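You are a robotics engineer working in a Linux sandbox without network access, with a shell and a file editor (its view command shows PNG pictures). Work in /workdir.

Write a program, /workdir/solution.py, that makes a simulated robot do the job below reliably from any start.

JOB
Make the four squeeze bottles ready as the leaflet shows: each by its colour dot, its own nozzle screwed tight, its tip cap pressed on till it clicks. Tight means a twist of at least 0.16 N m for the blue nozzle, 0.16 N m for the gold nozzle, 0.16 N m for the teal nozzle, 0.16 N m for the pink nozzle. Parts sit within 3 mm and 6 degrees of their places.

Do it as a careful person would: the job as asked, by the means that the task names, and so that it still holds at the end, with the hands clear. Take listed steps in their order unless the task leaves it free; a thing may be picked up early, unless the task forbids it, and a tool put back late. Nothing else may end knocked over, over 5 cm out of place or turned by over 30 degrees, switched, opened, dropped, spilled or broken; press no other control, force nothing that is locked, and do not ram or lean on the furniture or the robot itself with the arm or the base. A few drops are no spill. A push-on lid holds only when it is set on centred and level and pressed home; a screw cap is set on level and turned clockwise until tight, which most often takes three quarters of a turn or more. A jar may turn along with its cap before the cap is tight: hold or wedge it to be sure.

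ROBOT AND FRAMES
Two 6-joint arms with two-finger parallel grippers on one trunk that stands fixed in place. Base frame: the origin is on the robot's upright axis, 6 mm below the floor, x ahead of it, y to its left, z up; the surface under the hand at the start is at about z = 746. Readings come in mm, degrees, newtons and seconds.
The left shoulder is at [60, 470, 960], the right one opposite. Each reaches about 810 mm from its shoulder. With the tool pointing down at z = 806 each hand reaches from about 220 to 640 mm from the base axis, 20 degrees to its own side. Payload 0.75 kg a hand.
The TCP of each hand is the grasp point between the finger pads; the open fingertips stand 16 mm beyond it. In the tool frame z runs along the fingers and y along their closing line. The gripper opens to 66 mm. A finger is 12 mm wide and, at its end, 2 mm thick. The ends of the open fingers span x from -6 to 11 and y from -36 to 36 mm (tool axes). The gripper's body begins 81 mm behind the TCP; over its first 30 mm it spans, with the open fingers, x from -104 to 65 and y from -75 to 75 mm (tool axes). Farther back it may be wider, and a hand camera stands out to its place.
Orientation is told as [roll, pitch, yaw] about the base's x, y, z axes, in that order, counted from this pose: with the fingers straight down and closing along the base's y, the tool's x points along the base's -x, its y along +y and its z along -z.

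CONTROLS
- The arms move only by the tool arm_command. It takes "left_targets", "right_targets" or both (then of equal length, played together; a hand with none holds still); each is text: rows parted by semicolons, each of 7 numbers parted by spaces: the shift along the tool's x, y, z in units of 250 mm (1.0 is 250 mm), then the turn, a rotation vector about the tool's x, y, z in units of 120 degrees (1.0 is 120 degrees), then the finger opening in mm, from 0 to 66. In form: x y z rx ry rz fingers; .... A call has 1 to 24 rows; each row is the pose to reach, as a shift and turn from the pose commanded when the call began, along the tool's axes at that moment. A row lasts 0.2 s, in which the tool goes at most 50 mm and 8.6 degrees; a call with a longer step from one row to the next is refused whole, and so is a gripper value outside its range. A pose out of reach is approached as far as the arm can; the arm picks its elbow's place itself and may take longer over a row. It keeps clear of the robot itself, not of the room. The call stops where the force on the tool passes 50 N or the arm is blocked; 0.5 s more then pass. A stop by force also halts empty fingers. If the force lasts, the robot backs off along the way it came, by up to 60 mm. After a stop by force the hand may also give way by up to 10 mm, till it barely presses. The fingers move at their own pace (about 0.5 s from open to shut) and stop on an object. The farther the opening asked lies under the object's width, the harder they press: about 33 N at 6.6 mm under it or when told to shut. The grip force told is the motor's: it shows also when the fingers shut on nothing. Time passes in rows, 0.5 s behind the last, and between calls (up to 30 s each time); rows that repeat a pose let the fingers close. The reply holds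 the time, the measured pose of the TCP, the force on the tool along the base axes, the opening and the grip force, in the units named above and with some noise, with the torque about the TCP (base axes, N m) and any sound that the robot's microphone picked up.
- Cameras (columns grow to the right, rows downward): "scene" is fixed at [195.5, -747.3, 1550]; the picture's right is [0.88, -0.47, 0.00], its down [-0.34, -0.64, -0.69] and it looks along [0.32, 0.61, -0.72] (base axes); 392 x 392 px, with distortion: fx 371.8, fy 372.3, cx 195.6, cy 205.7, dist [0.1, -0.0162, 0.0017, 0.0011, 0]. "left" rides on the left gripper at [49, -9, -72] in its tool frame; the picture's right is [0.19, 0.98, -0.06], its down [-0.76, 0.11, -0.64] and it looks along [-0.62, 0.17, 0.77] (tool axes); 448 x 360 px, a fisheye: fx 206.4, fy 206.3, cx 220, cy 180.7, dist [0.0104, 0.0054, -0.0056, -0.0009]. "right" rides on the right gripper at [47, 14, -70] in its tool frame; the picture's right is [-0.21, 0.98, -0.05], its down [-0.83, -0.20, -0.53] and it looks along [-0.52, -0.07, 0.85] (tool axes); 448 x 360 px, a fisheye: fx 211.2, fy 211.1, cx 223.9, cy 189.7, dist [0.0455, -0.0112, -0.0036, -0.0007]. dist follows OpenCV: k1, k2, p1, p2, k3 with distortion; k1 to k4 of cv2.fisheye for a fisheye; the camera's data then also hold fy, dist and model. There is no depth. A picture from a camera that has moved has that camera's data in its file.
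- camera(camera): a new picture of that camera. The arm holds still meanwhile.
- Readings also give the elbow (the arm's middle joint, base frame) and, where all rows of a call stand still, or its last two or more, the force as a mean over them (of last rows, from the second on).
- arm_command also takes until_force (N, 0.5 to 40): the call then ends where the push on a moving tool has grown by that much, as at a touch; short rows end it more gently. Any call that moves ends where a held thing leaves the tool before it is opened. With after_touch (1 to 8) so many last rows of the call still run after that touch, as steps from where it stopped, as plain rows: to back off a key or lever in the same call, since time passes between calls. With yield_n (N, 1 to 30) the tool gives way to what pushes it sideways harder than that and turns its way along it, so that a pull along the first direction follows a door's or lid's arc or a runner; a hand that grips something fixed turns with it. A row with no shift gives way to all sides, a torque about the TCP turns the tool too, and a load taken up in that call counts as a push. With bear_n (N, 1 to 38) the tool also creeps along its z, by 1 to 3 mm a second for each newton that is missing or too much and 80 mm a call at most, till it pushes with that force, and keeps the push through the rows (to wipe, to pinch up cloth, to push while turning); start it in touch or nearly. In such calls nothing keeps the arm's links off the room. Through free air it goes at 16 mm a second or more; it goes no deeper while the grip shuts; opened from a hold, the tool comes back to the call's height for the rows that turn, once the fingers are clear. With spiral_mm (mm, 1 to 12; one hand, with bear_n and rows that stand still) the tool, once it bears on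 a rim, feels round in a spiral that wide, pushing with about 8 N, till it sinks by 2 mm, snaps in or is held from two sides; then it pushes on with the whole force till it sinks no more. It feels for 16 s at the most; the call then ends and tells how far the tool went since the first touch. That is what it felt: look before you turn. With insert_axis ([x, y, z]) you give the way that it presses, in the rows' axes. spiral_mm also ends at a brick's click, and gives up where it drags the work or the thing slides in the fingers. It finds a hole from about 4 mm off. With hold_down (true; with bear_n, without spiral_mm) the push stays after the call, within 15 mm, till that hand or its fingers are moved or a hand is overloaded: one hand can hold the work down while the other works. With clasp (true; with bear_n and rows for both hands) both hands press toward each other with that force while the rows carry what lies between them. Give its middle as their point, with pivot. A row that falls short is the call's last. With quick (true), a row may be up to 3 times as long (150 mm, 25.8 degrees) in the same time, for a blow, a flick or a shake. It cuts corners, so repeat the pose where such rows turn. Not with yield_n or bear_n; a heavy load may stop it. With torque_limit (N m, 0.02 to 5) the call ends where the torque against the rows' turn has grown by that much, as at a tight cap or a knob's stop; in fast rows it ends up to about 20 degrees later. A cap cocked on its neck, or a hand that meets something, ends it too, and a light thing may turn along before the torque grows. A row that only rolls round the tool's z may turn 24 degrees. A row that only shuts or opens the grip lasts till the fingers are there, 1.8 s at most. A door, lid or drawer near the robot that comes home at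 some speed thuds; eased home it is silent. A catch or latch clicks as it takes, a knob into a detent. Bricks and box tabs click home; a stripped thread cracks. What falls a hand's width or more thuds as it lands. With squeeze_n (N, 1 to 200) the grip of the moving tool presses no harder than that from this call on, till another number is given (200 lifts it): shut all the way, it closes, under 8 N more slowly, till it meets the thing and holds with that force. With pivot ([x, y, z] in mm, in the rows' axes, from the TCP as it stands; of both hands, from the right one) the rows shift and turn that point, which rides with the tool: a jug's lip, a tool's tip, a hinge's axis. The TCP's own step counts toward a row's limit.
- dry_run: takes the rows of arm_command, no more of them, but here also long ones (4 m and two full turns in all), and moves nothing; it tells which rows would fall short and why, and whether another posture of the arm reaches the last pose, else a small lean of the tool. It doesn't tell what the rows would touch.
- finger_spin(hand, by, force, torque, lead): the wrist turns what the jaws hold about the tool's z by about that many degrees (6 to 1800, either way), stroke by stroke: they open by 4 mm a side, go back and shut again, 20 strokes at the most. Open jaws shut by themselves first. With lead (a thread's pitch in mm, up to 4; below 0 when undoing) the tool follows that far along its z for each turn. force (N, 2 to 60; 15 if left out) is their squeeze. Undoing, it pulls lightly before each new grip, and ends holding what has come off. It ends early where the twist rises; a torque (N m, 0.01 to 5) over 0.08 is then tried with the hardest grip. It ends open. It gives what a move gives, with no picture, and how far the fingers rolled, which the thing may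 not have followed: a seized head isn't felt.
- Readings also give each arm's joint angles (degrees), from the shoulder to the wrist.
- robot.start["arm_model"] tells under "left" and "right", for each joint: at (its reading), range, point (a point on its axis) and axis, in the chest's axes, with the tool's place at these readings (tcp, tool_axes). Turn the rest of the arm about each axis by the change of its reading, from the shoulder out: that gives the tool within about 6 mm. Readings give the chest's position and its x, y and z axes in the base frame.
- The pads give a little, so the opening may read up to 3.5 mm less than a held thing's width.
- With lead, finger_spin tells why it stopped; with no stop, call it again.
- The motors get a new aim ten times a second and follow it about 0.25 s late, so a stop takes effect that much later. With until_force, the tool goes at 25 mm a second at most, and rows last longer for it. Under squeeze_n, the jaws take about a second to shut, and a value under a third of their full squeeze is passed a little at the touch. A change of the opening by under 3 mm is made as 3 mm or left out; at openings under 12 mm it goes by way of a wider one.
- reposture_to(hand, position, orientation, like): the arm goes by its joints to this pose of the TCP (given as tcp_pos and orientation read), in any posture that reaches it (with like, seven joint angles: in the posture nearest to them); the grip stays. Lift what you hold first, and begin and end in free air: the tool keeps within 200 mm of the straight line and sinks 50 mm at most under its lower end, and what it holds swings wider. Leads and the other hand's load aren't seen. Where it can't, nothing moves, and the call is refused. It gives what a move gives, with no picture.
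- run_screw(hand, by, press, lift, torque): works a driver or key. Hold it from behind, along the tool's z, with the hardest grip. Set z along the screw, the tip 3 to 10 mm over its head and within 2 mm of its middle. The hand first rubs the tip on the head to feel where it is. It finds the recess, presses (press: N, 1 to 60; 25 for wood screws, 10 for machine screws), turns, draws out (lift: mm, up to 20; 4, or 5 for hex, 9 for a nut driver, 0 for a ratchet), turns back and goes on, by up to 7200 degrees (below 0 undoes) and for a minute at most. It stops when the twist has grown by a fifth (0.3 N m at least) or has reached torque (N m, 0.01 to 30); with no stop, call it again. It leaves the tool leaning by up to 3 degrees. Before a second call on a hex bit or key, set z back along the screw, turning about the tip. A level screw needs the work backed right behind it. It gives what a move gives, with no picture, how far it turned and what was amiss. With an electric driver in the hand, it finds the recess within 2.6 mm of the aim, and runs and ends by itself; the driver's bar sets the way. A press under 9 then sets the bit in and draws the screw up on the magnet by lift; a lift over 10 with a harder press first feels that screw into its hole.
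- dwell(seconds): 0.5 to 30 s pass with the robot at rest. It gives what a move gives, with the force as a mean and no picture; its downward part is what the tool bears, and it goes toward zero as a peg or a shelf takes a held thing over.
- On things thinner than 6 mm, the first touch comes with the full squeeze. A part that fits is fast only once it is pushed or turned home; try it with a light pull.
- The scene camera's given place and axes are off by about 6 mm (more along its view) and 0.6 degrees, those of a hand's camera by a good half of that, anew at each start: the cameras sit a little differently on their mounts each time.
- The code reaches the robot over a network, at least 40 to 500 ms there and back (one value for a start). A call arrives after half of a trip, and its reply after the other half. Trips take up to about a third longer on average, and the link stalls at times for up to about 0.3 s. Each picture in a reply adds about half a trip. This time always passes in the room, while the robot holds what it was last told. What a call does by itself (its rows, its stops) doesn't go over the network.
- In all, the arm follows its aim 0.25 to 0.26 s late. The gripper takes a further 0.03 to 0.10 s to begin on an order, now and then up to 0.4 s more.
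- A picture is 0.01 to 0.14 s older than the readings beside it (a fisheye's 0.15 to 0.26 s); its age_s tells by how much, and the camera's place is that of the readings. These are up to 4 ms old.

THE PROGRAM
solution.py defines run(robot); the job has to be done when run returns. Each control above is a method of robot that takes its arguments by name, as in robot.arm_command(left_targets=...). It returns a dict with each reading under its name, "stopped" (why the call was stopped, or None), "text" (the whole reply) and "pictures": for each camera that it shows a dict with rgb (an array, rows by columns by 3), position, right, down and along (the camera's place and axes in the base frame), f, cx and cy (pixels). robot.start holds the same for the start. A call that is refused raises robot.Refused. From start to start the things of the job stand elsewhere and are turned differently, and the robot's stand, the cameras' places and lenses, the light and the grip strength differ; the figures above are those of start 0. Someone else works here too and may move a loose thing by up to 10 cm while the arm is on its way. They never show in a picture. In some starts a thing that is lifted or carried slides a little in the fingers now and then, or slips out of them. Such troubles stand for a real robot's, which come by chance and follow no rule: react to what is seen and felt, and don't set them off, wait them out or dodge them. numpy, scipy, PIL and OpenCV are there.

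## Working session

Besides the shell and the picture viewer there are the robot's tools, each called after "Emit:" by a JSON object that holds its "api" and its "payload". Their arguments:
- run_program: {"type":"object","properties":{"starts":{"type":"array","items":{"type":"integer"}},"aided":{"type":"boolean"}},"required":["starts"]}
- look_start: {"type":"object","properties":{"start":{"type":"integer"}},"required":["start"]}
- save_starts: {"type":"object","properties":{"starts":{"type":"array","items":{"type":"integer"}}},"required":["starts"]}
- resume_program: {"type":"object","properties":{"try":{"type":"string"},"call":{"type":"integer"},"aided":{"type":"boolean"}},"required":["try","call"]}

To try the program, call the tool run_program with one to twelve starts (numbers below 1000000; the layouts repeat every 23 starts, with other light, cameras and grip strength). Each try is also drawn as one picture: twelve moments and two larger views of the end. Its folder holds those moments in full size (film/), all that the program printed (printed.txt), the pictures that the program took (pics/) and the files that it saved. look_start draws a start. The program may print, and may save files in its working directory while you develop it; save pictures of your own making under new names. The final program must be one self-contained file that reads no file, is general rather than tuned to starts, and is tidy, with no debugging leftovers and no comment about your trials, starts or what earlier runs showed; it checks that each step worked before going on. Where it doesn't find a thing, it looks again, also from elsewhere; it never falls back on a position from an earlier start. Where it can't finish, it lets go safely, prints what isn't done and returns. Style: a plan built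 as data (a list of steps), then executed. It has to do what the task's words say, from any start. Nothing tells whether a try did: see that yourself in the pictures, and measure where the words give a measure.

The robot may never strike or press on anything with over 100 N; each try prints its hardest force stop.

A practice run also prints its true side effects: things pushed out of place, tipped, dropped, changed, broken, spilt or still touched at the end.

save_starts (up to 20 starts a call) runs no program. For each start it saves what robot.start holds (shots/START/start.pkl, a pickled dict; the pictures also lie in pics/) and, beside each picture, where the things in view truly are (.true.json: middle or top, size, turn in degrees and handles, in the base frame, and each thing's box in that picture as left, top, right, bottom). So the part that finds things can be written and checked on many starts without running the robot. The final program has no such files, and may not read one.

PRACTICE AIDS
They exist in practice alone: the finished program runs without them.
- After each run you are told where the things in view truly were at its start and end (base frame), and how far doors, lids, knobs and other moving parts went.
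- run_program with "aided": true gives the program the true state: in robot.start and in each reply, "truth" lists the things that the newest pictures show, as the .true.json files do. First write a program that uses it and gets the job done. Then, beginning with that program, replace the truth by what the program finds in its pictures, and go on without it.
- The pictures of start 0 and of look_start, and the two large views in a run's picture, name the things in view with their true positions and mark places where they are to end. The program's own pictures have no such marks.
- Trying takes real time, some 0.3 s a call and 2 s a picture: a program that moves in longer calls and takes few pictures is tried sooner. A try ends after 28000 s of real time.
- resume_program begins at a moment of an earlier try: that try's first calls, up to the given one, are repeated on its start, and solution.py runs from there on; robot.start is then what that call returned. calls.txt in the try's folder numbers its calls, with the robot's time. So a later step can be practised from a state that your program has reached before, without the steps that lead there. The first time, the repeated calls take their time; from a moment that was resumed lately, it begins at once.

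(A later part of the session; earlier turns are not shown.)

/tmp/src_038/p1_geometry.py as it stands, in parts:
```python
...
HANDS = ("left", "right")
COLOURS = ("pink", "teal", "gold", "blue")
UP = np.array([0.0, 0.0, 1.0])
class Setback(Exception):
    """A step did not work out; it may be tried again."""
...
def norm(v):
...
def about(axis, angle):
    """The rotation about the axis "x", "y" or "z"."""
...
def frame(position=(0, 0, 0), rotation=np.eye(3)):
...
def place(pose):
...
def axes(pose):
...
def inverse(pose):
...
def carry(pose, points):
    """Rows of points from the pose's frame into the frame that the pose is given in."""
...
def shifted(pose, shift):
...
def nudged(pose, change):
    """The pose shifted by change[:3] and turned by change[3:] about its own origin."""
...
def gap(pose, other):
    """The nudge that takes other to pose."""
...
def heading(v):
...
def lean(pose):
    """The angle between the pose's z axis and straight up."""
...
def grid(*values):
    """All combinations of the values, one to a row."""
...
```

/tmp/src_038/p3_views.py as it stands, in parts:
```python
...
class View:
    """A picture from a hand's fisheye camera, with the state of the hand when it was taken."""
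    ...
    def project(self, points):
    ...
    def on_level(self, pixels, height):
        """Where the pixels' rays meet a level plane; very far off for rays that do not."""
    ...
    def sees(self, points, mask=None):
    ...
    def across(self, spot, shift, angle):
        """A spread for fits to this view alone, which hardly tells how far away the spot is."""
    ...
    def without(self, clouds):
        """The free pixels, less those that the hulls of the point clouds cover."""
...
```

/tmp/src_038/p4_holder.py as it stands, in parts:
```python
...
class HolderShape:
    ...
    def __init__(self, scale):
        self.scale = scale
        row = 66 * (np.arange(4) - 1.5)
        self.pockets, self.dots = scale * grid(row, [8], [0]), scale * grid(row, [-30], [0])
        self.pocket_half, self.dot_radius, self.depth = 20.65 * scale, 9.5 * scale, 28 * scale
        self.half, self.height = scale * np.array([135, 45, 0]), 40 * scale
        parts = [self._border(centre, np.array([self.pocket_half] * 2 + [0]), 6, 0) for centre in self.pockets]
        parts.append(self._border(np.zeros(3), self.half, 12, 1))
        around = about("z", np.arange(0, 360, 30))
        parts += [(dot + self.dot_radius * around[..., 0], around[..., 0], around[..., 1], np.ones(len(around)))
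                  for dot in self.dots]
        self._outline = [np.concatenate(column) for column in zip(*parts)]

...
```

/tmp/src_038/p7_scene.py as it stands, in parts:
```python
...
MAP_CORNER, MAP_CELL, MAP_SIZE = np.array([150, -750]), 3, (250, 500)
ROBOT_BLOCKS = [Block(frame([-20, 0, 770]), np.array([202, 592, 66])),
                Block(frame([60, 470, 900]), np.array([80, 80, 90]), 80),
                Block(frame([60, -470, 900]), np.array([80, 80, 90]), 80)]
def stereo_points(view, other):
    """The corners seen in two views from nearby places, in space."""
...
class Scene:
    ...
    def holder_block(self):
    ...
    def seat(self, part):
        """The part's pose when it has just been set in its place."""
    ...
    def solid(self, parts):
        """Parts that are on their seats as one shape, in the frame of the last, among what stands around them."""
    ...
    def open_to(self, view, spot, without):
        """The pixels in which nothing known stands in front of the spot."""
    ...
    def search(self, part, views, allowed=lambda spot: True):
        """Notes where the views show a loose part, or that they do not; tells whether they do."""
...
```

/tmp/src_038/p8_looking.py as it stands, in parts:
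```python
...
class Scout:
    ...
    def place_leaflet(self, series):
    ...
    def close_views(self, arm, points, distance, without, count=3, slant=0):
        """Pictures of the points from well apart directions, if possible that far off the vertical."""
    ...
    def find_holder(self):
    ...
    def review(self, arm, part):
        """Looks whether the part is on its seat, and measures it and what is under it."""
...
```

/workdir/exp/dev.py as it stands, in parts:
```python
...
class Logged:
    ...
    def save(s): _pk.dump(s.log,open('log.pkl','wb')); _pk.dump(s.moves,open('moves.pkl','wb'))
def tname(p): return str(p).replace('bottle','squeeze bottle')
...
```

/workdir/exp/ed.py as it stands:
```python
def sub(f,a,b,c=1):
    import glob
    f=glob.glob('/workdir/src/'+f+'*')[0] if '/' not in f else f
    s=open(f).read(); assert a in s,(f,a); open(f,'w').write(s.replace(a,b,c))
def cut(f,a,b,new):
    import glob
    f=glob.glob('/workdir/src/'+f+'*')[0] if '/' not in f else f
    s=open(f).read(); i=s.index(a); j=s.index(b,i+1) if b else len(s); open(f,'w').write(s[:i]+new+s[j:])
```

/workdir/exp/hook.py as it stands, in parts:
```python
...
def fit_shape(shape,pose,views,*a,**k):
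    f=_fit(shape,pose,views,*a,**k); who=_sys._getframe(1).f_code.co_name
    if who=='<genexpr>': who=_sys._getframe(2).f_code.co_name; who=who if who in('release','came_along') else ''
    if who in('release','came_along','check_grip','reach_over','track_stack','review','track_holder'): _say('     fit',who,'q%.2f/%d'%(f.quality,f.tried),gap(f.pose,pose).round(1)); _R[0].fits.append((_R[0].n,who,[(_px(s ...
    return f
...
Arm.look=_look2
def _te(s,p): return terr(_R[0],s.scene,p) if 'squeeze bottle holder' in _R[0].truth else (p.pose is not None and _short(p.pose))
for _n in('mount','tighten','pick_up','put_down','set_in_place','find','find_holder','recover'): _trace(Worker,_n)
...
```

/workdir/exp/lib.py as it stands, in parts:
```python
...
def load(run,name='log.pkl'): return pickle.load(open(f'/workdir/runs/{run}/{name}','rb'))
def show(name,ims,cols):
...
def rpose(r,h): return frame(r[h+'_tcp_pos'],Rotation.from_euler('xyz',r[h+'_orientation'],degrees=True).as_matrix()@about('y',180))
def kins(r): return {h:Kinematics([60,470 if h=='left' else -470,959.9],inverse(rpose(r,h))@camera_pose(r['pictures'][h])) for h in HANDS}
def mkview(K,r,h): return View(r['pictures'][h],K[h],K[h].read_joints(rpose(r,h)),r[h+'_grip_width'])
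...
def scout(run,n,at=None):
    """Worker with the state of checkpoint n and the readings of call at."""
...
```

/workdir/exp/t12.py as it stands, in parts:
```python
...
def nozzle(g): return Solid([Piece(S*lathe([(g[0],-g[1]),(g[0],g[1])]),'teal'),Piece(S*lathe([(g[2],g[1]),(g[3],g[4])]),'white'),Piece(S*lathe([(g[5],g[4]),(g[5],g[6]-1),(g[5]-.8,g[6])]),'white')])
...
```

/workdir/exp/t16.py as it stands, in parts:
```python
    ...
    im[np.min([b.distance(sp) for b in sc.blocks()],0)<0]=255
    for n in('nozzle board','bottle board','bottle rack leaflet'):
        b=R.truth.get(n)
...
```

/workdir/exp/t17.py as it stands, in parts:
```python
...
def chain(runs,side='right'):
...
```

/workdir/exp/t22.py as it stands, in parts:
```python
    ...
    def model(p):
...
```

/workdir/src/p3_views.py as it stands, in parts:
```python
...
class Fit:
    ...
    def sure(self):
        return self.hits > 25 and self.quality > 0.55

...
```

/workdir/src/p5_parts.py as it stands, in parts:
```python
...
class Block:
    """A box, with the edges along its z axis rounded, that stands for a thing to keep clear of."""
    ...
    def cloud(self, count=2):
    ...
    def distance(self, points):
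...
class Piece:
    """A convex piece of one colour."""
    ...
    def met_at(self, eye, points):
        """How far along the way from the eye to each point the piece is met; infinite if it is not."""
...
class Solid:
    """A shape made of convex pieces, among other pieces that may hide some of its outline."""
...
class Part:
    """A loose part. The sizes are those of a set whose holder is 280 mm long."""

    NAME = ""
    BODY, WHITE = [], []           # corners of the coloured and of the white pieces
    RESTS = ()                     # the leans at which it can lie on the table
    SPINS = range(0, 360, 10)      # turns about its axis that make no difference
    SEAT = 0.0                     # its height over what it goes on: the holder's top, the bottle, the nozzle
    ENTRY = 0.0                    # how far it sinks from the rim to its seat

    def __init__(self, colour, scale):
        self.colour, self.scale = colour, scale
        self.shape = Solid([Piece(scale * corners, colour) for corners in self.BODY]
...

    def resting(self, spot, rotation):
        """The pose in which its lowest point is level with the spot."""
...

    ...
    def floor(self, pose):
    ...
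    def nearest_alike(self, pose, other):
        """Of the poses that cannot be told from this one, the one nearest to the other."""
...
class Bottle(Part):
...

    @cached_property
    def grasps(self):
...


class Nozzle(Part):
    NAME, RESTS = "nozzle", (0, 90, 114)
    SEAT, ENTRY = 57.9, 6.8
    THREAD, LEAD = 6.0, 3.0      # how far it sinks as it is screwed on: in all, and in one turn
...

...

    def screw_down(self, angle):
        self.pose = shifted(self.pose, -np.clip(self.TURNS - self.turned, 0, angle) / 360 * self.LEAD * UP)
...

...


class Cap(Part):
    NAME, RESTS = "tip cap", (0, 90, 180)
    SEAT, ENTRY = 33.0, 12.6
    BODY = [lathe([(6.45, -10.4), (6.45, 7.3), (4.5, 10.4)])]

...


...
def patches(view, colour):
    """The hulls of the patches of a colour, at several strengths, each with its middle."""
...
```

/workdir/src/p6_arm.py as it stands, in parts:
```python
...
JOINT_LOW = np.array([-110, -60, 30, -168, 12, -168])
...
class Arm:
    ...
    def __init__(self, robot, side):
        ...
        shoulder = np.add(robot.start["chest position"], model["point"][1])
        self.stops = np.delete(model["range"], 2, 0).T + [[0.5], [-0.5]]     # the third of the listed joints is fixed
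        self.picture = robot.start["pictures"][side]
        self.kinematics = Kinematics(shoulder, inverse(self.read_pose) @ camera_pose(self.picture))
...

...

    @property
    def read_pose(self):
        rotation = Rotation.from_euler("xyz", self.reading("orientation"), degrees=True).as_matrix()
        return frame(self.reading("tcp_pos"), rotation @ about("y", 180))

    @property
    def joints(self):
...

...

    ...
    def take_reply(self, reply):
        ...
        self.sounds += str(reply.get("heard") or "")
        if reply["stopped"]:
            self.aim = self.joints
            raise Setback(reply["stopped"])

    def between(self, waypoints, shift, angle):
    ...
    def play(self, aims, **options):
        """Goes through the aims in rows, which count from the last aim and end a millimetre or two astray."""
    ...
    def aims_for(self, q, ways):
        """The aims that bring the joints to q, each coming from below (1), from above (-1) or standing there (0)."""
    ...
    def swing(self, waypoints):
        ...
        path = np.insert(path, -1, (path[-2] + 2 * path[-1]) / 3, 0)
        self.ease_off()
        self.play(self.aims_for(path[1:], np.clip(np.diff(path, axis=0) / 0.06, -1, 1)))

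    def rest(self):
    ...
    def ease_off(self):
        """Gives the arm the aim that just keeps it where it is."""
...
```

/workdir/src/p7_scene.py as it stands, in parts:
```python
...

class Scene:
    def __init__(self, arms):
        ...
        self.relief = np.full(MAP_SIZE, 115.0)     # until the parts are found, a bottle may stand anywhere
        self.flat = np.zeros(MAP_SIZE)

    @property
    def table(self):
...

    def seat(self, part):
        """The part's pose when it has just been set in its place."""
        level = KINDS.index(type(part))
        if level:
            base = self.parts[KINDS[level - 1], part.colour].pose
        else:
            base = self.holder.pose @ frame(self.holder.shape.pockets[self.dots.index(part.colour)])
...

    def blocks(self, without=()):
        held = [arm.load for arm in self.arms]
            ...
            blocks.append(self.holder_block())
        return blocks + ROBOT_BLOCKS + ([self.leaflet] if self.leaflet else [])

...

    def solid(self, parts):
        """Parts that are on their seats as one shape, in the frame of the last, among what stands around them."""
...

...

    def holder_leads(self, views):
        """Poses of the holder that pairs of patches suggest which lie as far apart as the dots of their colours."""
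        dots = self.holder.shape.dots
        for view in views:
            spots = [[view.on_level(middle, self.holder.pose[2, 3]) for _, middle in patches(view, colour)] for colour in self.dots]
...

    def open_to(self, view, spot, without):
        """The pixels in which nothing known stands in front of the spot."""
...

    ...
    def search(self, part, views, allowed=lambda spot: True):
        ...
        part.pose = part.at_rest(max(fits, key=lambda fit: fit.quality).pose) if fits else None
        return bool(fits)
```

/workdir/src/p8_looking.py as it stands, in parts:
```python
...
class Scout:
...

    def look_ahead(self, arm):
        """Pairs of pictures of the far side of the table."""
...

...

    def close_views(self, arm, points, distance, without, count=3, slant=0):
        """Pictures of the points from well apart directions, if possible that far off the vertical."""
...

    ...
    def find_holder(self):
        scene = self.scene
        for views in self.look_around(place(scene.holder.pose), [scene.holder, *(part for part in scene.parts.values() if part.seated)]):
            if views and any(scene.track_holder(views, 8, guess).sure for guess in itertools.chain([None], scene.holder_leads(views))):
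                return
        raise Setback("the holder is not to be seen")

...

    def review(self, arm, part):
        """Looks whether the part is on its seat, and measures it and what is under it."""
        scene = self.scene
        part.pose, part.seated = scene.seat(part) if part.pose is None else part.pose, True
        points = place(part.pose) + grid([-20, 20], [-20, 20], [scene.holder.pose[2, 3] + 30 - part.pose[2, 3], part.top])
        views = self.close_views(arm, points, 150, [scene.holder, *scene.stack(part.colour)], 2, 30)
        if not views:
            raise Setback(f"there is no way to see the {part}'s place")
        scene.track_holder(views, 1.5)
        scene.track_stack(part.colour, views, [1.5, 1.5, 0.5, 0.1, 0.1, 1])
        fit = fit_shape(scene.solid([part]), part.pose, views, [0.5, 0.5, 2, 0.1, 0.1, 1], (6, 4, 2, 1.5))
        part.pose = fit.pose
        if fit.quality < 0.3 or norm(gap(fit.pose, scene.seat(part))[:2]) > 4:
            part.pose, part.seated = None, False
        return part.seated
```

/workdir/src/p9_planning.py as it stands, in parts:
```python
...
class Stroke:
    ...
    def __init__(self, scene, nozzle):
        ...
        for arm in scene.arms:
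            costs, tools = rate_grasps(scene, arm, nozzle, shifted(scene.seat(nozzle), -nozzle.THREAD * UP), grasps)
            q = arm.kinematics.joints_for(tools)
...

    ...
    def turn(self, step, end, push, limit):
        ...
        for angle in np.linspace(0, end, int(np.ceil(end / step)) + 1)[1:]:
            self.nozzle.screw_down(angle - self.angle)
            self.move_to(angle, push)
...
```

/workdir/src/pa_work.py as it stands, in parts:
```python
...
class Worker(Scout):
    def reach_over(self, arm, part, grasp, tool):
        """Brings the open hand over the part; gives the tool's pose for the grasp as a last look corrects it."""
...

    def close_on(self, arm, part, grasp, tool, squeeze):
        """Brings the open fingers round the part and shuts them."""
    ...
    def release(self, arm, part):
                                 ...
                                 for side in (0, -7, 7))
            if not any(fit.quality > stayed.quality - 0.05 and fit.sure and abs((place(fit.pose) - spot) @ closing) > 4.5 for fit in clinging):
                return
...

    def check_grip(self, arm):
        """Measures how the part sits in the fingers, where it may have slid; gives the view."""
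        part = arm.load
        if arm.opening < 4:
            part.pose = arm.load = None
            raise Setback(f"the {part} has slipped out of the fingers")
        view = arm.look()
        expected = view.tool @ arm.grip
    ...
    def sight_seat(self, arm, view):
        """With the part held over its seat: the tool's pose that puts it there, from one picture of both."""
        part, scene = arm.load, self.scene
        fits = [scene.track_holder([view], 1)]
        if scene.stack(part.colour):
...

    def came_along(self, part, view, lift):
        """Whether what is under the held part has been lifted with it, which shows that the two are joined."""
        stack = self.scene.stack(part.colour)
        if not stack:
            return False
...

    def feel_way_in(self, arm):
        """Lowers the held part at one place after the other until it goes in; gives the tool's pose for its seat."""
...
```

```bash
cd /workdir && cat > /tmp/e.py <<'EOF'
exec(open('/workdir/exp/ed.py').read())
sub('p6','''        self.stops = np.delete(model["range"], 2, 0).T + [[0.5], [-0.5]]     # the third of the listed joints is fixed
''','''        low, high = np.delete(model["range"], 2, 0).T     # the third of the listed joints is fixed
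        self.stops = np.maximum(low + 0.5, JOINT_LOW - 10), high - 0.5
''')
sub('p6','''        if reply["stopped"]:
            self.aim = self.joints
            raise Setback(reply["stopped"])
''','''        if reply["stopped"] or "out of reach" in reply["text"]:
            self.aim = self.joints
            raise Setback(reply["stopped"] or f"the {self.side} arm has fallen short")
''')
sub('p6','''        self.ease_off()
        self.play(self.aims_for(path[1:], np.clip(np.diff(path, axis=0) / 0.06, -1, 1)))
''','''        aims = self.aims_for(path[1:], np.clip(np.diff(path, axis=0) / 0.06, -1, 1))
        for rows in np.array_split(np.arange(len(aims)), len(aims) // 23 + 1):
            self.ease_off()
            self.play(aims[rows])
            if norm(gap(self.read_pose, self.kinematics.read_pose(path[rows[-1] + 1])) / np.repeat([25, 6], 3)) > 1:
                raise Setback(f"the {self.side} arm has left its way")
''')
sub('p5',"SEAT = 0.0                     # its height over what it goes on: the holder's top, the bottle, the nozzle","SEAT = 0.0                     # its height over the holder's top when it is set in its place")
sub('p5',"SEAT, ENTRY = 57.9, 6.8","SEAT, ENTRY = 70.1, 6.8"); sub('p5',"SEAT, ENTRY = 33.0, 12.6","SEAT, ENTRY = 97.1, 12.6")
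sub('p5','''    def resting(self''','''    @property
    def sunk(self):
        """How far it has sunk since it was set in its place."""
        return 0.0

    def resting(self''')
cut('p5','    def screw_down','    @cached_property','''    @property
    def sunk(self):
        return self.THREAD * (1 if self.fast else min(self.turned / self.TURNS, 1))

''')
sub('p9',"self.nozzle.screw_down(angle - self.angle)","self.nozzle.turned += angle - self.angle")
cut('p7','    def seat(self','    def blocks','''    def seat(self, part):
        """The part's pose in its place."""
        pocket = self.holder.shape.pockets[self.dots.index(part.colour)]
        return self.holder.pose @ frame(pocket + (part.SEAT * part.scale - part.sunk) * UP)

''')
sub('p7','''class Scene:''','''class FilledHolder:
    """The holder's top face and the solid that stands in it, as one shape."""

    def __init__(self, top, solid):
        self.top, self.solid = top, solid

    def outline(self, eye):
        *border, kinds = self.top.outline(eye)
        shown = np.all([piece.met_at(eye, border[0]) > 1 for piece in self.solid.pieces], 0)
        return [np.concatenate([own[shown], other]) for own, other in zip((*border, -1 - kinds), self.solid.outline(eye))]

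    def edge_signal(self, view, lines, kinds):
        return np.where(kinds[:, None] < 0, self.top.edge_signal(view, lines, -1 - kinds),
                        self.solid.edge_signal(view, lines, np.maximum(kinds, 0)))


class Scene:''')
cut('p7','    def solid(self','    def holder_leads','''    def solid(self, parts, pose):
        """Parts that are on their seats as one shape in the pose's frame, among what stands around them."""
        back = inverse(pose)
        own, around = [], [Piece(carry(back, self.holder_block().cloud()), "wood")]
        for colour in COLOURS:
            stack = self.stack(colour)
            for part in stack:
                shown = part.shape.pieces if part is stack[-1] else part.shape.pieces[:-1]
                (own if part in parts else around).extend(Piece(carry(back @ part.pose, piece.corners), piece.colour) for piece in shown)
        return Solid(own, around)

    def past_loads(self, view):
        """The pixels that neither the fingers nor what they hold cover."""
        return view.without(carry(arm.load.pose, 1.1 * arm.load.shape.corners) for arm in self.arms if arm.load)

    def fit_holder(self, views, play, guess):
        seated = [part for part in self.parts.values() if part.seated]
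        shape = FilledHolder(self.holder.shape, self.solid(seated, self.holder.pose)) if seated else self.holder.shape
        return fit_shape(shape, guess, views, [play, play, 0.5, 0.1, 0.1, 0.4 * play], (8, 5, 3, 2, 1.5), [self.past_loads(view) for view in views])

    def track_holder(self, views, play, guess=None):
        """Follows the holder and what stands in it from where it was, or from a guess; gives the fit."""
        holder = self.holder
        fit = self.fit_holder(views, play, holder.pose if guess is None else guess)
        if fit.sure:
            holder.pose = frame([*place(fit.pose)[:2], holder.pose[2, 3]], about("z", heading(fit.pose[:3, 0])))
        for part in self.parts.values():
            if part.seated:
                part.pose = self.seat(part)
        return fit

    def fit_stack(self, colour, view, play, lift=0):
        """Fits the seated parts of a colour, in the frame of the top one, to one view."""
        stack = self.stack(colour)
        pose = stack[-1].pose
        return fit_shape(self.solid(stack, pose), shifted(pose, lift), [view], view.across(place(pose), play, 0.05), (6, 4, 2, 1.5), [self.past_loads(view)])

''')
EOF
python3 /tmp/e.py; cd exp; cat > hf.py <<'EOF'
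from lib import *
# composite holder fit on logged pictures, from the true pose and from wrong ones
rng=np.random.default_rng(0); out=[]
for run in sys.argv[1:]:
    L=load(run); st=sorted(int(os.path.basename(f)[5:-4]) for f in glob.glob(f'/workdir/runs/{run}/state*.pkl')); S,R=scout(run,st[0]); sc=S.scene; T=dict(load(run,f'state{st[0]}.pkl')['truth'])
    H=lambda: T['squeeze bottle holder']; g=place(sc.holder.pose)-H()['centre']; gy=heading(sc.holder.pose[:3,0])-H()['yaw']; k=0
    for i,(tag,r) in enumerate(L):
        T.update({t['name']:t for t in r['truth']})
        if r.get('n',0)<=st[0] or tag not in('reach_over','check_grip','close_views'): continue
        h=list(r['pictures'])[0]; a=S.arms[HANDS.index(h)]; a.reply=r; P=frame(g+H()['centre'],about('z',gy+H()['yaw'])); sc.holder.pose=P
        if sc.holder_block().distance(place(a.pose)-50*UP)>(20 if tag!='close_views' else 70): continue
        k+=1
        if k%2: continue
        v=View(r['pictures'][h],a.kinematics,a.joints,a.opening)
        for b in S.arms: b.load=None
        for p in sc.parts.values():
            t=T.get(tname(p)); p.fast=False; p.seated=False
            if not t: continue
            c=np.array(t['centre'])+g-[0,0,20*p.scale]-(p.foot+p.top)/2*UP; d=c-place(sc.seat(p))
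            if tag=='check_grip' and norm(c-place(a.pose))<(40 if isinstance(p,Bottle) else 16) and abs(a.opening-2*p.radius)<4: a.load=p; p.pose=frame(c,axes(P))
            elif norm(d[:2])<4 and abs(d[2])<9: p.seated=True; p.fast=d[2]<-3; p.pose=sc.seat(p)
        t0=time.time(); f=sc.fit_holder([v],2,nudged(P,rng.normal(size=6)*[1.5,1.5,0,0,0,.7])); t0=time.time()-t0
        w=sc.fit_holder([v],2,nudged(P,np.r_[about('z',rng.uniform(0,360))[:,0]*rng.uniform(8,25),0,0,rng.uniform(-8,8)]))
        out.append((int(run.split('start')[1]),r['n'],('reach_over','check_grip','close_views').index(tag),sum(p.seated for p in sc.parts.values()),f.quality,f.tried,*gap(f.pose,P)[[0,1,5]],w.quality,norm(gap(w.pose,P)[[0,1,5]]),t0))
out=np.array(out); np.save('/tmp/hf_%s.npy'%sys.argv[1],out)
EOF
python3 hf.py 038_start{2,3,6,9,10} & python3 hf.py 038_start{11,15,16,20,21}; wait; python3 - <<'EOF'
import numpy as np,glob
np.set_printoptions(precision=2,suppress=True,linewidth=200)
o=np.vstack([np.load(f) for f in glob.glob('/tmp/hf_*.npy')]); print(len(o),o[:,-1].mean())
for t in range(3):
    x=o[o[:,2]==t]; w=x[x[:,10]>5]; print(t,len(x),'q',np.percentile(x[:,4],[0,2,10,50]),'tried',np.percentile(x[:,5],[0,10,50]),'err',np.percentile(np.abs(x[:,6:9]),[50,98],0).ravel(),'wrong',len(w),np.percentile(w[:,9],[50,90,98,100]))
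print(o[np.argsort(o[:,4])[:14],:9]); w=o[o[:,10]>5]; print(w[np.argsort(-w[:,9])[:8]][:,[0,1,2,3,4,5,9,10]])
EOF
```

```text
Traceback (most recent call last):
TypeError: Cannot cast array data from dtype('float64') to dtype('int64') according to the rule 'safe'

During handling of the above exception, another exception occurred:

Traceback (most recent call last):
  File "/workdir/exp/hf.py", line 22, in <module>
    t0=time.time(); f=sc.fit_holder([v],2,nudged(P,rng.normal(size=6)*[1.5,1.5,0,0,0,.7])); t0=time.time()-t0
                      ~~~~~~~~~~~~~^^^^^^^^^^^^^^^^^^^^^^^^^^^^^^^^^^^^^^^^^^^^^^^^^^^^^^^
  File "/workdir/src/p7_scene.py", line 169, in fit_holder
    return fit_shape(shape, guess, views, [play, play, 0.5, 0.1, 0.1, 0.4 * play], (8, 5, 3, 2, 1.5), [self.past_loads(view) for view in views])
  File "/workdir/src/p3_views.py", line 180, in fit_shape
    edges = [find_edges(shape, pose, view, reach, mask, offset) for view, mask, offset in zip(views, masks, offsets)]
             ~~~~~~~~~~^^^^^^^^^^^^^^^^^^^^^^^^^^^^^^^^^^^^^^^^
  File "/workdir/src/p3_views.py", line 153, in find_edges
    slope, merit = shape.edge_signal(view, lines, kinds)
                   ~~~~~~~~~~~~~~~~~^^^^^^^^^^^^^^^^^^^^
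  File "/workdir/src/p7_scene.py", line 64, in edge_signal
    self.solid.edge_signal(view, lines, np.maximum(kinds, 0)))
    ~~~~~~~~~~~~~~~~~~~~~~^^^^^^^^^^^^^^^^^^^^^^^^^^^^^^^^^^^
  File "/workdir/src/p5_parts.py", line 78, in edge_signal
    tint = np.choose(kinds[:, None], [sample(view.tints[piece.colour], lines) for piece in self.pieces])
TypeError: Cannot cast array data from dtype('float64') to dtype('int64') according to the rule 'safe'
Traceback (most recent call last):
TypeError: Cannot cast array data from dtype('float64') to dtype('int64') according to the rule 'safe'

During handling of the above exception, another exception occurred:

Traceback (most recent call last):
  File "/workdir/exp/hf.py", line 22, in <module>
    t0=time.time(); f=sc.fit_holder([v],2,nudged(P,rng.normal(size=6)*[1.5,1.5,0,0,0,.7])); t0=time.time()-t0
                      ~~~~~~~~~~~~~^^^^^^^^^^^^^^^^^^^^^^^^^^^^^^^^^^^^^^^^^^^^^^^^^^^^^^^
  File "/workdir/src/p7_scene.py", line 169, in fit_holder
    return fit_shape(shape, guess, views, [play, play, 0.5, 0.1, 0.1, 0.4 * play], (8, 5, 3, 2, 1.5), [self.past_loads(view) for view in views])
  File "/workdir/src/p3_views.py", line 180, in fit_shape
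    edges = [find_edges(shape, pose, view, reach, mask, offset) for view, mask, offset in zip(views, masks, offsets)]
             ~~~~~~~~~~^^^^^^^^^^^^^^^^^^^^^^^^^^^^^^^^^^^^^^^^
  File "/workdir/src/p3_views.py", line 153, in find_edges
    slope, merit = shape.edge_signal(view, lines, kinds)
                   ~~~~~~~~~~~~~~~~~^^^^^^^^^^^^^^^^^^^^
  File "/workdir/src/p7_scene.py", line 64, in edge_signal
    self.solid.edge_signal(view, lines, np.maximum(kinds, 0)))
    ~~~~~~~~~~~~~~~~~~~~~~^^^^^^^^^^^^^^^^^^^^^^^^^^^^^^^^^^^
  File "/workdir/src/p5_parts.py", line 78, in edge_signal
    tint = np.choose(kinds[:, None], [sample(view.tints[piece.colour], lines) for piece in self.pieces])
TypeError: Cannot cast array data from dtype('float64') to dtype('int64') according to the rule 'safe'
Traceback (most recent call last):
  File "<stdin>", line 3, in <module>
ValueError: need at least one array to concatenate
```

```bash
cd /workdir/exp && sed -i 's/np.ones(len(around)))/np.full(len(around), 1))/' ../src/p4_holder.py && cat > hf2.py <<'EOF'
import numpy as np,glob
np.set_printoptions(precision=2,suppress=True,linewidth=200)
o=np.vstack([np.load(f) for f in glob.glob('/tmp/hf_*.npy')]); print(len(o),o[:,-1].mean())
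for t in range(3):
    x=o[o[:,2]==t]; w=x[x[:,10]>5]; print(t,len(x),'q',np.percentile(x[:,4],[0,2,10,50]),'tried',np.percentile(x[:,5],[0,10,50]),'err',np.percentile(np.abs(x[:,6:9]),[50,98],0).ravel(),'wrong',len(w),np.percentile(w[:,9],[50,90,98,100]))
print(o[np.argsort(o[:,4])[:10],:9]); w=o[o[:,10]>5]; print(w[np.argsort(-w[:,9])[:6]][:,[0,1,2,3,4,5,9,10]])
EOF
(python3 hf.py 038_start{2,3,6,9,10} & python3 hf.py 038_start{11,15,16,20,21}; wait) 2>&1 | tail -3; python3 hf2.py
```

```text
86 0.07700777053833008Traceback (most recent call last):
  File "/workdir/exp/hf2.py", line 5, in <module>
    x=o[o[:,2]==t]; w=x[x[:,10]>5]; print(t,len(x),'q',np.percentile(x[:,4],[0,2,10,50]),'tried',np.percentile(x[:,5],[0,10,50]),'err',np.percentile(np.abs(x[:,6:9]),[50,98],0).ravel(),'wrong',len(w),np.percentile(w[:,9],[50,90,98,100]))
                                                       ~~~~~~~~~~~~~^^^^^^^^^^^^^^^^^^^^
    return _quantile_unchecked(
        a, q, axis, out, overwrite_input, method, keepdims, weights)
    return _ureduce(a,
                    func=_quantile_ureduce_func,
    ...<5 lines>...
                    overwrite_input=overwrite_input,
                    method=method)
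    r = func(a, **kwargs)
    result = _quantile(arr,
                       quantiles=q,
    ...<2 lines>...
                       out=out,
                       weights=wgt)
    slices_having_nans = np.isnan(arr[-1, ...])
                                  ~~~^^^^^^^^^
IndexError: index -1 is out of bounds for axis 0 with size 0
```

```bash
cd /workdir/exp && sed -i "s/>(20 if tag!='close_views' else 70)/>(100 if tag!='close_views' else 130) or sc.holder_block().distance(np.r_[place(a.pose)[:2],P[2,3]-5])>(0 if tag!='close_views' else 40)/" hf.py; (python3 hf.py 038_start{2,3,6,9,10} & python3 hf.py 038_start{11,15,16,20,21}; wait) 2>&1 | tail -3; python3 hf2.py 2>&1 | tail -22
```

```text
319 0.07404787114421402
0 19 q [0.47 0.48 0.55 0.64] tried [107.  178.8 287. ] err [0.51 0.68 0.33 1.43 3.02 1.19] wrong 17 [0.1  0.21 0.29 0.3 ]
1 96 q [0.16 0.23 0.42 0.57] tried [ 21.   58.5 204. ] err [0.67 0.7  0.35 1.92 3.36 1.77] wrong 86 [0.14 0.29 0.39 0.42]
2 204 q [0.32 0.5  0.56 0.63] tried [ 63.  170.3 342. ] err [0.69 0.55 0.28 2.52 2.95 1.08] wrong 183 [0.12 0.26 0.34 0.6 ]
[[ 10.   722.     1.     5.     0.16 409.    -0.86   2.58  -1.73]
 [ 20.   696.     1.     4.     0.21 283.     1.95   0.28  -0.8 ]
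 [ 10.   679.     1.     6.     0.24 478.    -1.73   0.97   1.17]
 [ 10.   885.     1.     5.     0.26 418.     4.61   5.59  -0.81]
 [ 15.   361.     2.     4.     0.32 355.     5.8    2.86  -0.74]
 [ 15.   412.     1.     4.     0.38 175.    -0.43  -3.35   0.78]
 [  3.   286.     1.     2.     0.39 184.    -0.43   0.76  -0.37]
 [ 20.   446.     1.     4.     0.41 192.    -0.73  -3.49   0.65]
 [ 11.   631.     1.     4.     0.41 279.    -0.28  -1.8    0.24]
 [  9.   332.     1.     4.     0.41 152.    -1.18  -0.54  -0.04]]
[[ 16.   151.     2.     1.     0.6  137.     0.6    6.21]
 [  9.   121.     2.     0.     0.85  63.     0.42   5.59]
 [  2.   273.     1.     2.     0.72  85.     0.42  14.77]
 [ 20.   172.     1.     0.     0.85  67.     0.39  13.82]
 [  6.   612.     1.     5.     0.5  293.     0.38  17.7 ]
 [ 10.   218.     1.     2.     0.79  36.     0.38  15.71]]
```

```bash
cd /workdir && ls shots/7 shots/7/pics; python3 - <<'EOF'
import json,glob,numpy as np,cv2
for s in range(23):
    T={}
    for f in glob.glob(f'shots/{s}/pics/*.true.json'):
        d=json.load(open(f)); d=d if isinstance(d,list) else d.get('things',d)
        for t in d: T[t['name']]=t
    P=np.array([t['centre'][:2] for n,t in T.items() if any(c in n for c in('pink','teal','gold','blue'))]); h=T.get('squeeze bottle holder',{}).get('centre',[0,0])
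    print(s,len(P),'ymax',P[P[:,1].argmax()].astype(int),'ymin',P[P[:,1].argmin()].astype(int),'holder',np.array(h[:2]).astype(int),end=' | ' if s%2==0 else '\n')
ims=[cv2.resize(cv2.imread(glob.glob(f'shots/{s}/pics/*scene.png')[0])[:230,60:330],None,fx=1.3,fy=1.3) for s in (7,15,21,2,5,13,18,19)]
cv2.imwrite('v/a.png',np.vstack([np.hstack(ims[:4]),np.hstack(ims[4:])]))
EOF
```

```text
shots/7:
pics
start.pkl

shots/7/pics:
000_left.json
000_left.png
000_left.true.json
000_right.json
000_right.png
000_right.true.json
000_scene.json
000_scene.png
000_scene.true.json
0 12 ymax [564 260] ymin [ 591 -555] holder [ 580 -228] | 1 12 ymax [553 555] ymin [ 443 -262] holder [510 148]
2 12 ymax [322 274] ymin [ 630 -478] holder [471 -66] | 3 12 ymax [590 325] ymin [ 570 -472] holder [579 -78]
4 12 ymax [434 605] ymin [ 587 -251] holder [597 154] | 5 12 ymax [509 341] ymin [ 462 -557] holder [ 467 -100]
6 12 ymax [456 361] ymin [ 605 -429] holder [517  30] | 7 12 ymax [555 295] ymin [ 413 -445] holder [ 505 -150]
8 12 ymax [457 384] ymin [ 539 -415] holder [487  -2] | 9 12 ymax [618 360] ymin [ 628 -353] holder [624  87]
10 12 ymax [577 522] ymin [ 488 -351] holder [510 122] | 11 12 ymax [553 433] ymin [ 440 -387] holder [494  27]
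12 12 ymax [416 464] ymin [ 371 -352] holder [532  26] | 13 12 ymax [390 392] ymin [ 433 -448] holder [521  -8]
14 12 ymax [368 307] ymin [ 489 -514] holder [512 -97] | 15 12 ymax [560 297] ymin [ 575 -543] holder [ 535 -112]
16 12 ymax [532 377] ymin [ 550 -287] holder [542  33] | 17 12 ymax [536 325] ymin [ 599 -496] holder [506 -75]
18 11 ymax [670 306] ymin [ 485 -489] holder [ 473 -105] | 19 12 ymax [462 452] ymin [ 624 -356] holder [555  59]
20 12 ymax [547 399] ymin [ 673 -390] holder [525  68] | 21 12 ymax [549 275] ymin [ 693 -488] holder [ 536 -135]
22 12 ymax [350 532] ymin [ 460 -312] holder [498 121] | 
```

View /workdir/v/a.png

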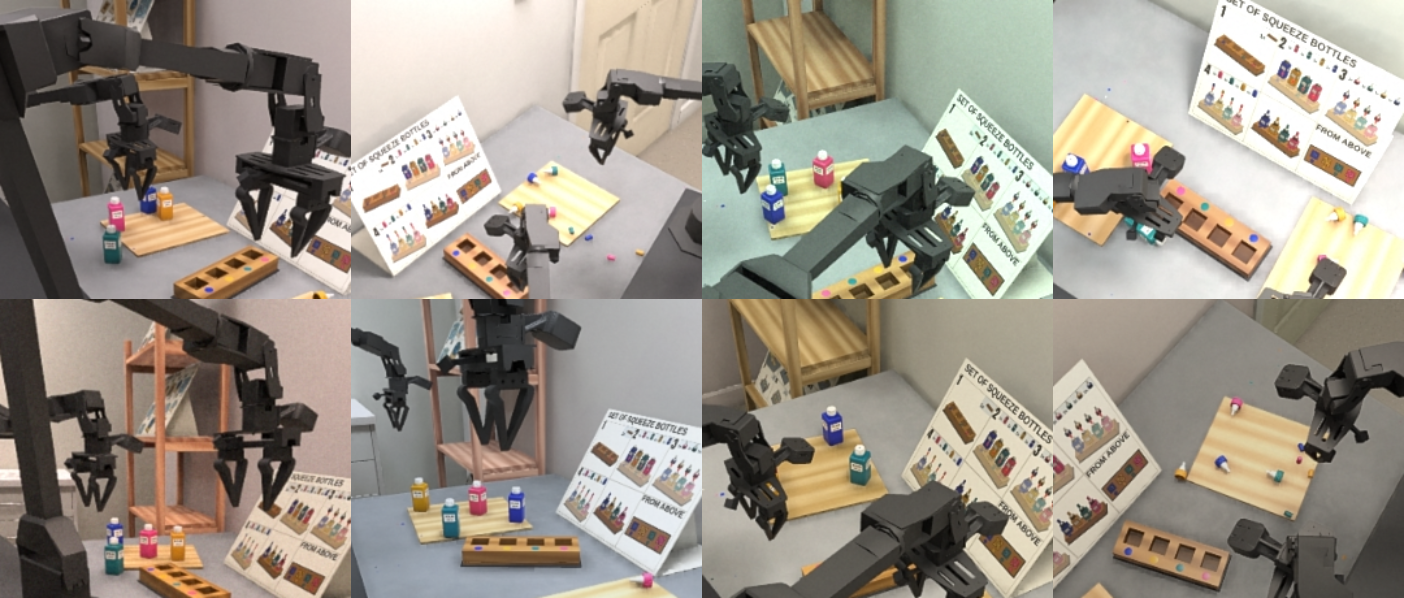

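```bash
cd /workdir && cat > /tmp/e.py <<'EOF'
exec(open('/workdir/exp/ed.py').read())
sub('p3',"return self.hits > 25 and self.quality > 0.55","return self.hits > 25 and self.quality > 0.45")
sub('pa',"fit.quality > stayed.quality - 0.05 and fit.sure and","fit.sure and fit.quality > max(stayed.quality - 0.05, 0.55) and")
sub('p7','''        self.flat = np.zeros(MAP_SIZE)
''','''        self.flat = np.zeros(MAP_SIZE)
        self.sides = np.array([-450.0, 450.0])     # far out to either side, where no part has been seen, furniture may stand
''')
sub('p7','''        return blocks + ROBOT_BLOCKS''','''        blocks += [Block(frame([880, side + 400 * np.sign(side), 1000]), np.array([400, 400, 600])) for side in self.sides]
        return blocks + ROBOT_BLOCKS''')
sub('p7','''        return bool(fits)
''','''        if fits and part.pose[0, 3] > 350:
            self.sides = np.array([min(self.sides[0], part.pose[1, 3] - 130), max(self.sides[1], part.pose[1, 3] + 130)])
        return bool(fits)
''')
sub('p7','''    def holder_leads''','''    def sight_stack(self, colour, view):
        """Follows the holder in a close view; gives how far off its seat that view shows the top of the colour's stack."""
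        holder, stack = self.track_holder([view], 1.5), self.stack(colour)
        fit = self.fit_stack(colour, view, 1) if stack else None
        if stack and fit.quality > 0.4 and (fit.sure or not holder.refuted):
            return place(fit.pose) - place(stack[-1].pose)
        if holder.refuted or stack and (fit.refuted or not holder.sure):
            raise Setback(f"the {colour} pocket is not where it was")
        return np.zeros(3)

    def holder_leads''')
cut('p7','''        dots = self.holder.shape.dots
        for view''','    def open_to','''        dots, guesses = self.holder.shape.dots, [self.holder.pose]
        for view in views:
            spots = [[view.on_level(middle, self.holder.pose[2, 3]) for _, middle in patches(view, colour)] for colour in self.dots]
            for i, j in itertools.combinations(range(4), 2):
                for a, b in itertools.product(spots[i], spots[j]):
                    guess = frame(a, about("z", heading(b - a))) @ frame(-dots[i])
                    changes = gap(guess, np.array(guesses))
                    if abs(norm(b - a) - norm(dots[j] - dots[i])) < 4 and norm(changes[0]) < 170 and norm(changes).min() > 3:
                        guesses.append(guess)
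        return guesses

''')
sub('p7','"""Poses of the holder that pairs of patches suggest which lie as far apart as the dots of their colours."""','"""The holder\'s last pose, and those suggested by patches that lie as far apart as the dots of their colours."""')
sub('p8',"scene.track_holder(views, 8, guess).sure for guess in itertools.chain([None], scene.holder_leads(views))):","scene.track_holder(views, 8, guess).sure for guess in scene.holder_leads(views)):")
sub('p8','''            if views and any(scene.track''','''            views = sorted(views, key=lambda view: norm(place(view.pose) - place(scene.holder.pose)))[:6]
            if views and any(scene.track''')
cut('p8','    def review',None,'''    def review(self, arm, part):
        """Looks whether the part is on its seat."""
        scene = self.scene
        for again in (False, True):
            if again:
                part.seated = False
                self.find_holder()
            part.pose, part.seated = scene.seat(part), True
            points = place(part.pose) + grid([-20, 20], [-20, 20], [scene.holder.pose[2, 3] + 30 - part.pose[2, 3], part.top])
            views = self.close_views(arm, points, 150, [scene.holder, *scene.stack(part.colour)], 2, 30)
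            if not views:
                raise Setback(f"there is no way to see the {part}'s place")
            if scene.track_holder(views, 3).sure:
                break
        fit = fit_shape(scene.solid([part], part.pose), part.pose, views, [1, 1, 2, 0.1, 0.1, 1], (6, 4, 2, 1.5))
        if fit.quality < 0.3 or norm(gap(fit.pose, part.pose)[:2]) > 4:
            part.pose, part.seated = None, False
        return part.seated


''')
cut('pa','''        if part.seated:
            fit = self.scene.track_stack''','    def close_on','''        if part.seated:
            shift = self.scene.sight_stack(part.colour, view)
            shift, there = shift + place(part.pose) - spot, True
        else:
            fit = fit_shape(part.shape, part.pose, [view], view.across(spot, 3, 0.3), (8, 5, 3, 2, 1.5), [self.scene.open_to(view, spot, [part])])
            shift, there = place(fit.pose) - spot, fit.quality > 0.3
            part.pose = shifted(part.pose, shift * there)
        if not there or norm(shift) > 5:
            grasp.cost += 2
            raise Setback(f"the {part} has moved")
        return shifted(tool, shift)

''')
cut('pa','''        part, scene = arm.load, self.scene
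        fits''','    def came_along','''        part = arm.load
        shift = self.scene.sight_stack(part.colour, view)
        return part.nearest_alike(shifted(self.scene.seat(part), shift), view.tool @ arm.grip) @ inverse(arm.grip)

''')
cut('pa','''        stack = self.scene.stack(part.colour)
        if not stack:''','    def feel_way_in','''        scene = self.scene
        return bool(scene.stack(part.colour)) and (scene.fit_stack(part.colour, view, 1, lift).quality
                                                   > scene.fit_stack(part.colour, view, 1).quality + 0.1)

''')
sub('p9',"shifted(scene.seat(nozzle), -nozzle.THREAD * UP)","shifted(scene.seat(nozzle), (nozzle.sunk - nozzle.THREAD) * UP)")
sub('/workdir/exp/hook.py',"""who=_sys._getframe(1).f_code.co_name
""","""who=_sys._getframe(1).f_code.co_name
    if who=='fit_holder' and _sys._getframe(3).f_code.co_name=='<genexpr>' and not f.sure: who=''
""")
sub('/workdir/exp/hook.py',"'track_stack','review','track_holder'","'fit_stack','review','fit_holder'")
sub('/workdir/exp/pf.py',"track_holder","fit_holder"); sub('/workdir/exp/pf.py',"track_stack","fit_stack")
EOF
python3 /tmp/e.py; cd exp; cat > sv.py <<'EOF'
from lib import *
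# sv.py run "pink bottle": replay the survey's search for a part
run,name=sys.argv[1:3]; st=min(int(os.path.basename(f)[5:-4]) for f in glob.glob(f'/workdir/runs/{run}/state*.pkl')); S,R=scout(run,st); sc=S.scene; views=[]; T=load(run,f'state{st}.pkl')['truth']
a,b=(int(sys.argv[3]),int(sys.argv[4])) if len(sys.argv)>3 else (0,st)
for tag,r in load(run)[1:]:
    if a<=r['n']<=b and tag!='look_ahead': h=list(r['pictures'])[0]; A=S.arms[HANDS.index(h)]; A.reply=r; views.append(View(r['pictures'][h],A.kinematics,A.joints,A.opening)); views[-1].n=r['n']; T.update({t['name']:t for t in r['truth']})
p=[p for p in sc.parts.values() if str(p)==name][0]; t=T[tname(p)]; print(t['centre'],t['tilt'],sc.table); _f=fit_shape
def fit_shape(s,P,V,*a,**k): f=_f(s,P,V,*a,**k); print(place(P).round(),'->',place(f.pose).round(),'l%d q%.2f/%d fl%.0f'%(lean(f.pose),f.quality,f.tried,p.floor(f.pose)-sc.table),[v.n for v in V]); return f
print(sc.search(p,views)); c=np.array(t['centre'],float); ims=[]
for v in sorted([v for v in views if v.sees(c[None])[0]],key=lambda v:norm(place(v.pose)-c))[:8]:
    o=v.project(c)-50; im=cv2.warpAffine(v.raw,np.array([[3,0,-3*o[0]],[0,3,-3*o[1]]]),(300,300),flags=cv2.INTER_CUBIC); cv2.putText(im,str(v.n),(2,12),0,.45,(255,255,0),1); ims.append(im)
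show('a',ims,4)
EOF
python3 sv.py 038_start11 "blue nozzle" | tail -20; cp ../v/a.png ../v/b.png; python3 sv.py 038_start19 "pink bottle" | tail; python3 -c "
import cv2,numpy as np; cv2.imwrite('/workdir/v/a.png',np.vstack([cv2.imread('/workdir/v/a.png')[:300],cv2.imread('/workdir/v/b.png')[:300]]))"
```

```text
[746.0, -382.0, 759.0] 114 750.7639071944103
False
[632.0, 285.0, 792.0] 0 739.2368680272042
False
```

View /workdir/v/a.png

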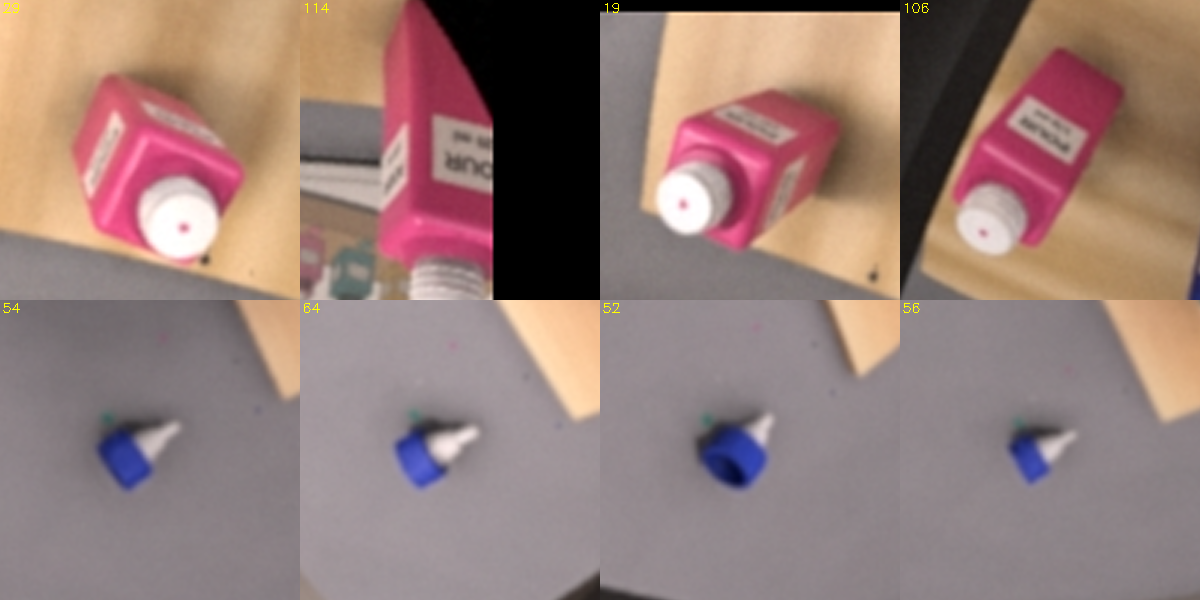

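```bash
cd /workdir/exp && cat > lf.py <<'EOF'
from lib import *
ims=[]
for run in sys.argv[1:]:
    sts=[int(os.path.basename(f)[5:-4]) for f in glob.glob(f'/workdir/runs/{run}/state*.pkl')]
    if not sts: continue
    st=min(sts); S,R=scout(run,st); sc=S.scene; t=load(run,f'state{st}.pkl')['truth'].get('bottle rack leaflet'); ser={h:[] for h in HANDS}
    for tag,r in load(run)[1:]:
        if tag=='look_ahead': h=list(r['pictures'])[0]; A=S.arms[HANDS.index(h)]; A.reply=r; ser[h].append(View(r['pictures'][h],A.kinematics,A.joints,A.opening))
    S.place_leaflet(list(ser.values())); B=sc.leaflet; Ft=frame(t['centre'],about('z',t['yaw']+90)); c=carry(inverse(Ft),B.cloud()[:4])
    print(run,t['size'],'y',c[:,1].min().round(),c[:,1].max().round(),'foot x',c[[0,2],0].round(),'top',c[[1,3]][:,[0,2]].round().ravel())
    P=np.vstack([stereo_points(*p) for V in ser.values() for p in zip(V,V[1:])]); l=carry(inverse(B.pose),P); l=carry(inverse(Ft),P[np.abs(l[:,0]+60)<8]); im=np.zeros((150,400,3),np.uint8)
    for x,y,z in l: cv2.circle(im,(int(200-y/3),int(75-z/3)),1,(255,255,255),-1)
    cv2.rectangle(im,(int(200-c[:,1].min()/3),int(75-c[0,2]/3)),(int(200-c[:,1].max()/3),int(75-c[1,2]/3)),(0,255,0)); ims.append(im)
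show('a',ims,3)
EOF
python3 lf.py $(cd ../runs; ls -d 038*)
```

```text
038_start10 [413.0, 189.0, 261.0] y -221.0 232.0 foot x [-62. -62.] top [ 65. 157.  65. 157.]
038_start11 [444.0, 203.0, 280.0] y -485.0 249.0 foot x [-110.  -97.] top [ 38. 165.  51. 165.]
038_start15 [435.0, 199.0, 275.0] y -258.0 266.0 foot x [-50. -32.] top [ 85.  98. 103.  98.]
038_start16 [403.0, 185.0, 254.0] y -240.0 229.0 foot x [-116.  -92.] top [ 45. 153.  69. 153.]
038_start19 [453.0, 208.0, 286.0] y -242.0 245.0 foot x [-112. -112.] top [ 68. 171.  68. 171.]
038_start2 [437.0, 200.0, 276.0] y -246.0 263.0 foot x [-106. -114.] top [ 54. 160.  45. 160.]
038_start20 [448.0, 205.0, 283.0] y -256.0 246.0 foot x [-99. -91.] top [ 37. 168.  46. 168.]
038_start21 [426.0, 195.0, 269.0] y -256.0 250.0 foot x [-114. -114.] top [ 55. 158.  55. 158.]
038_start3 [418.0, 192.0, 264.0] y -245.0 231.0 foot x [-117. -125.] top [ 48. 153.  40. 153.]
038_start6 [440.0, 202.0, 278.0] y -265.0 247.0 foot x [-106.  -97.] top [ 68. 165.  77. 165.]
038_start9 [428.0, 196.0, 270.0] y -252.0 252.0 foot x [-110.  -93.] top [ 73. 162.  91. 162.]
```

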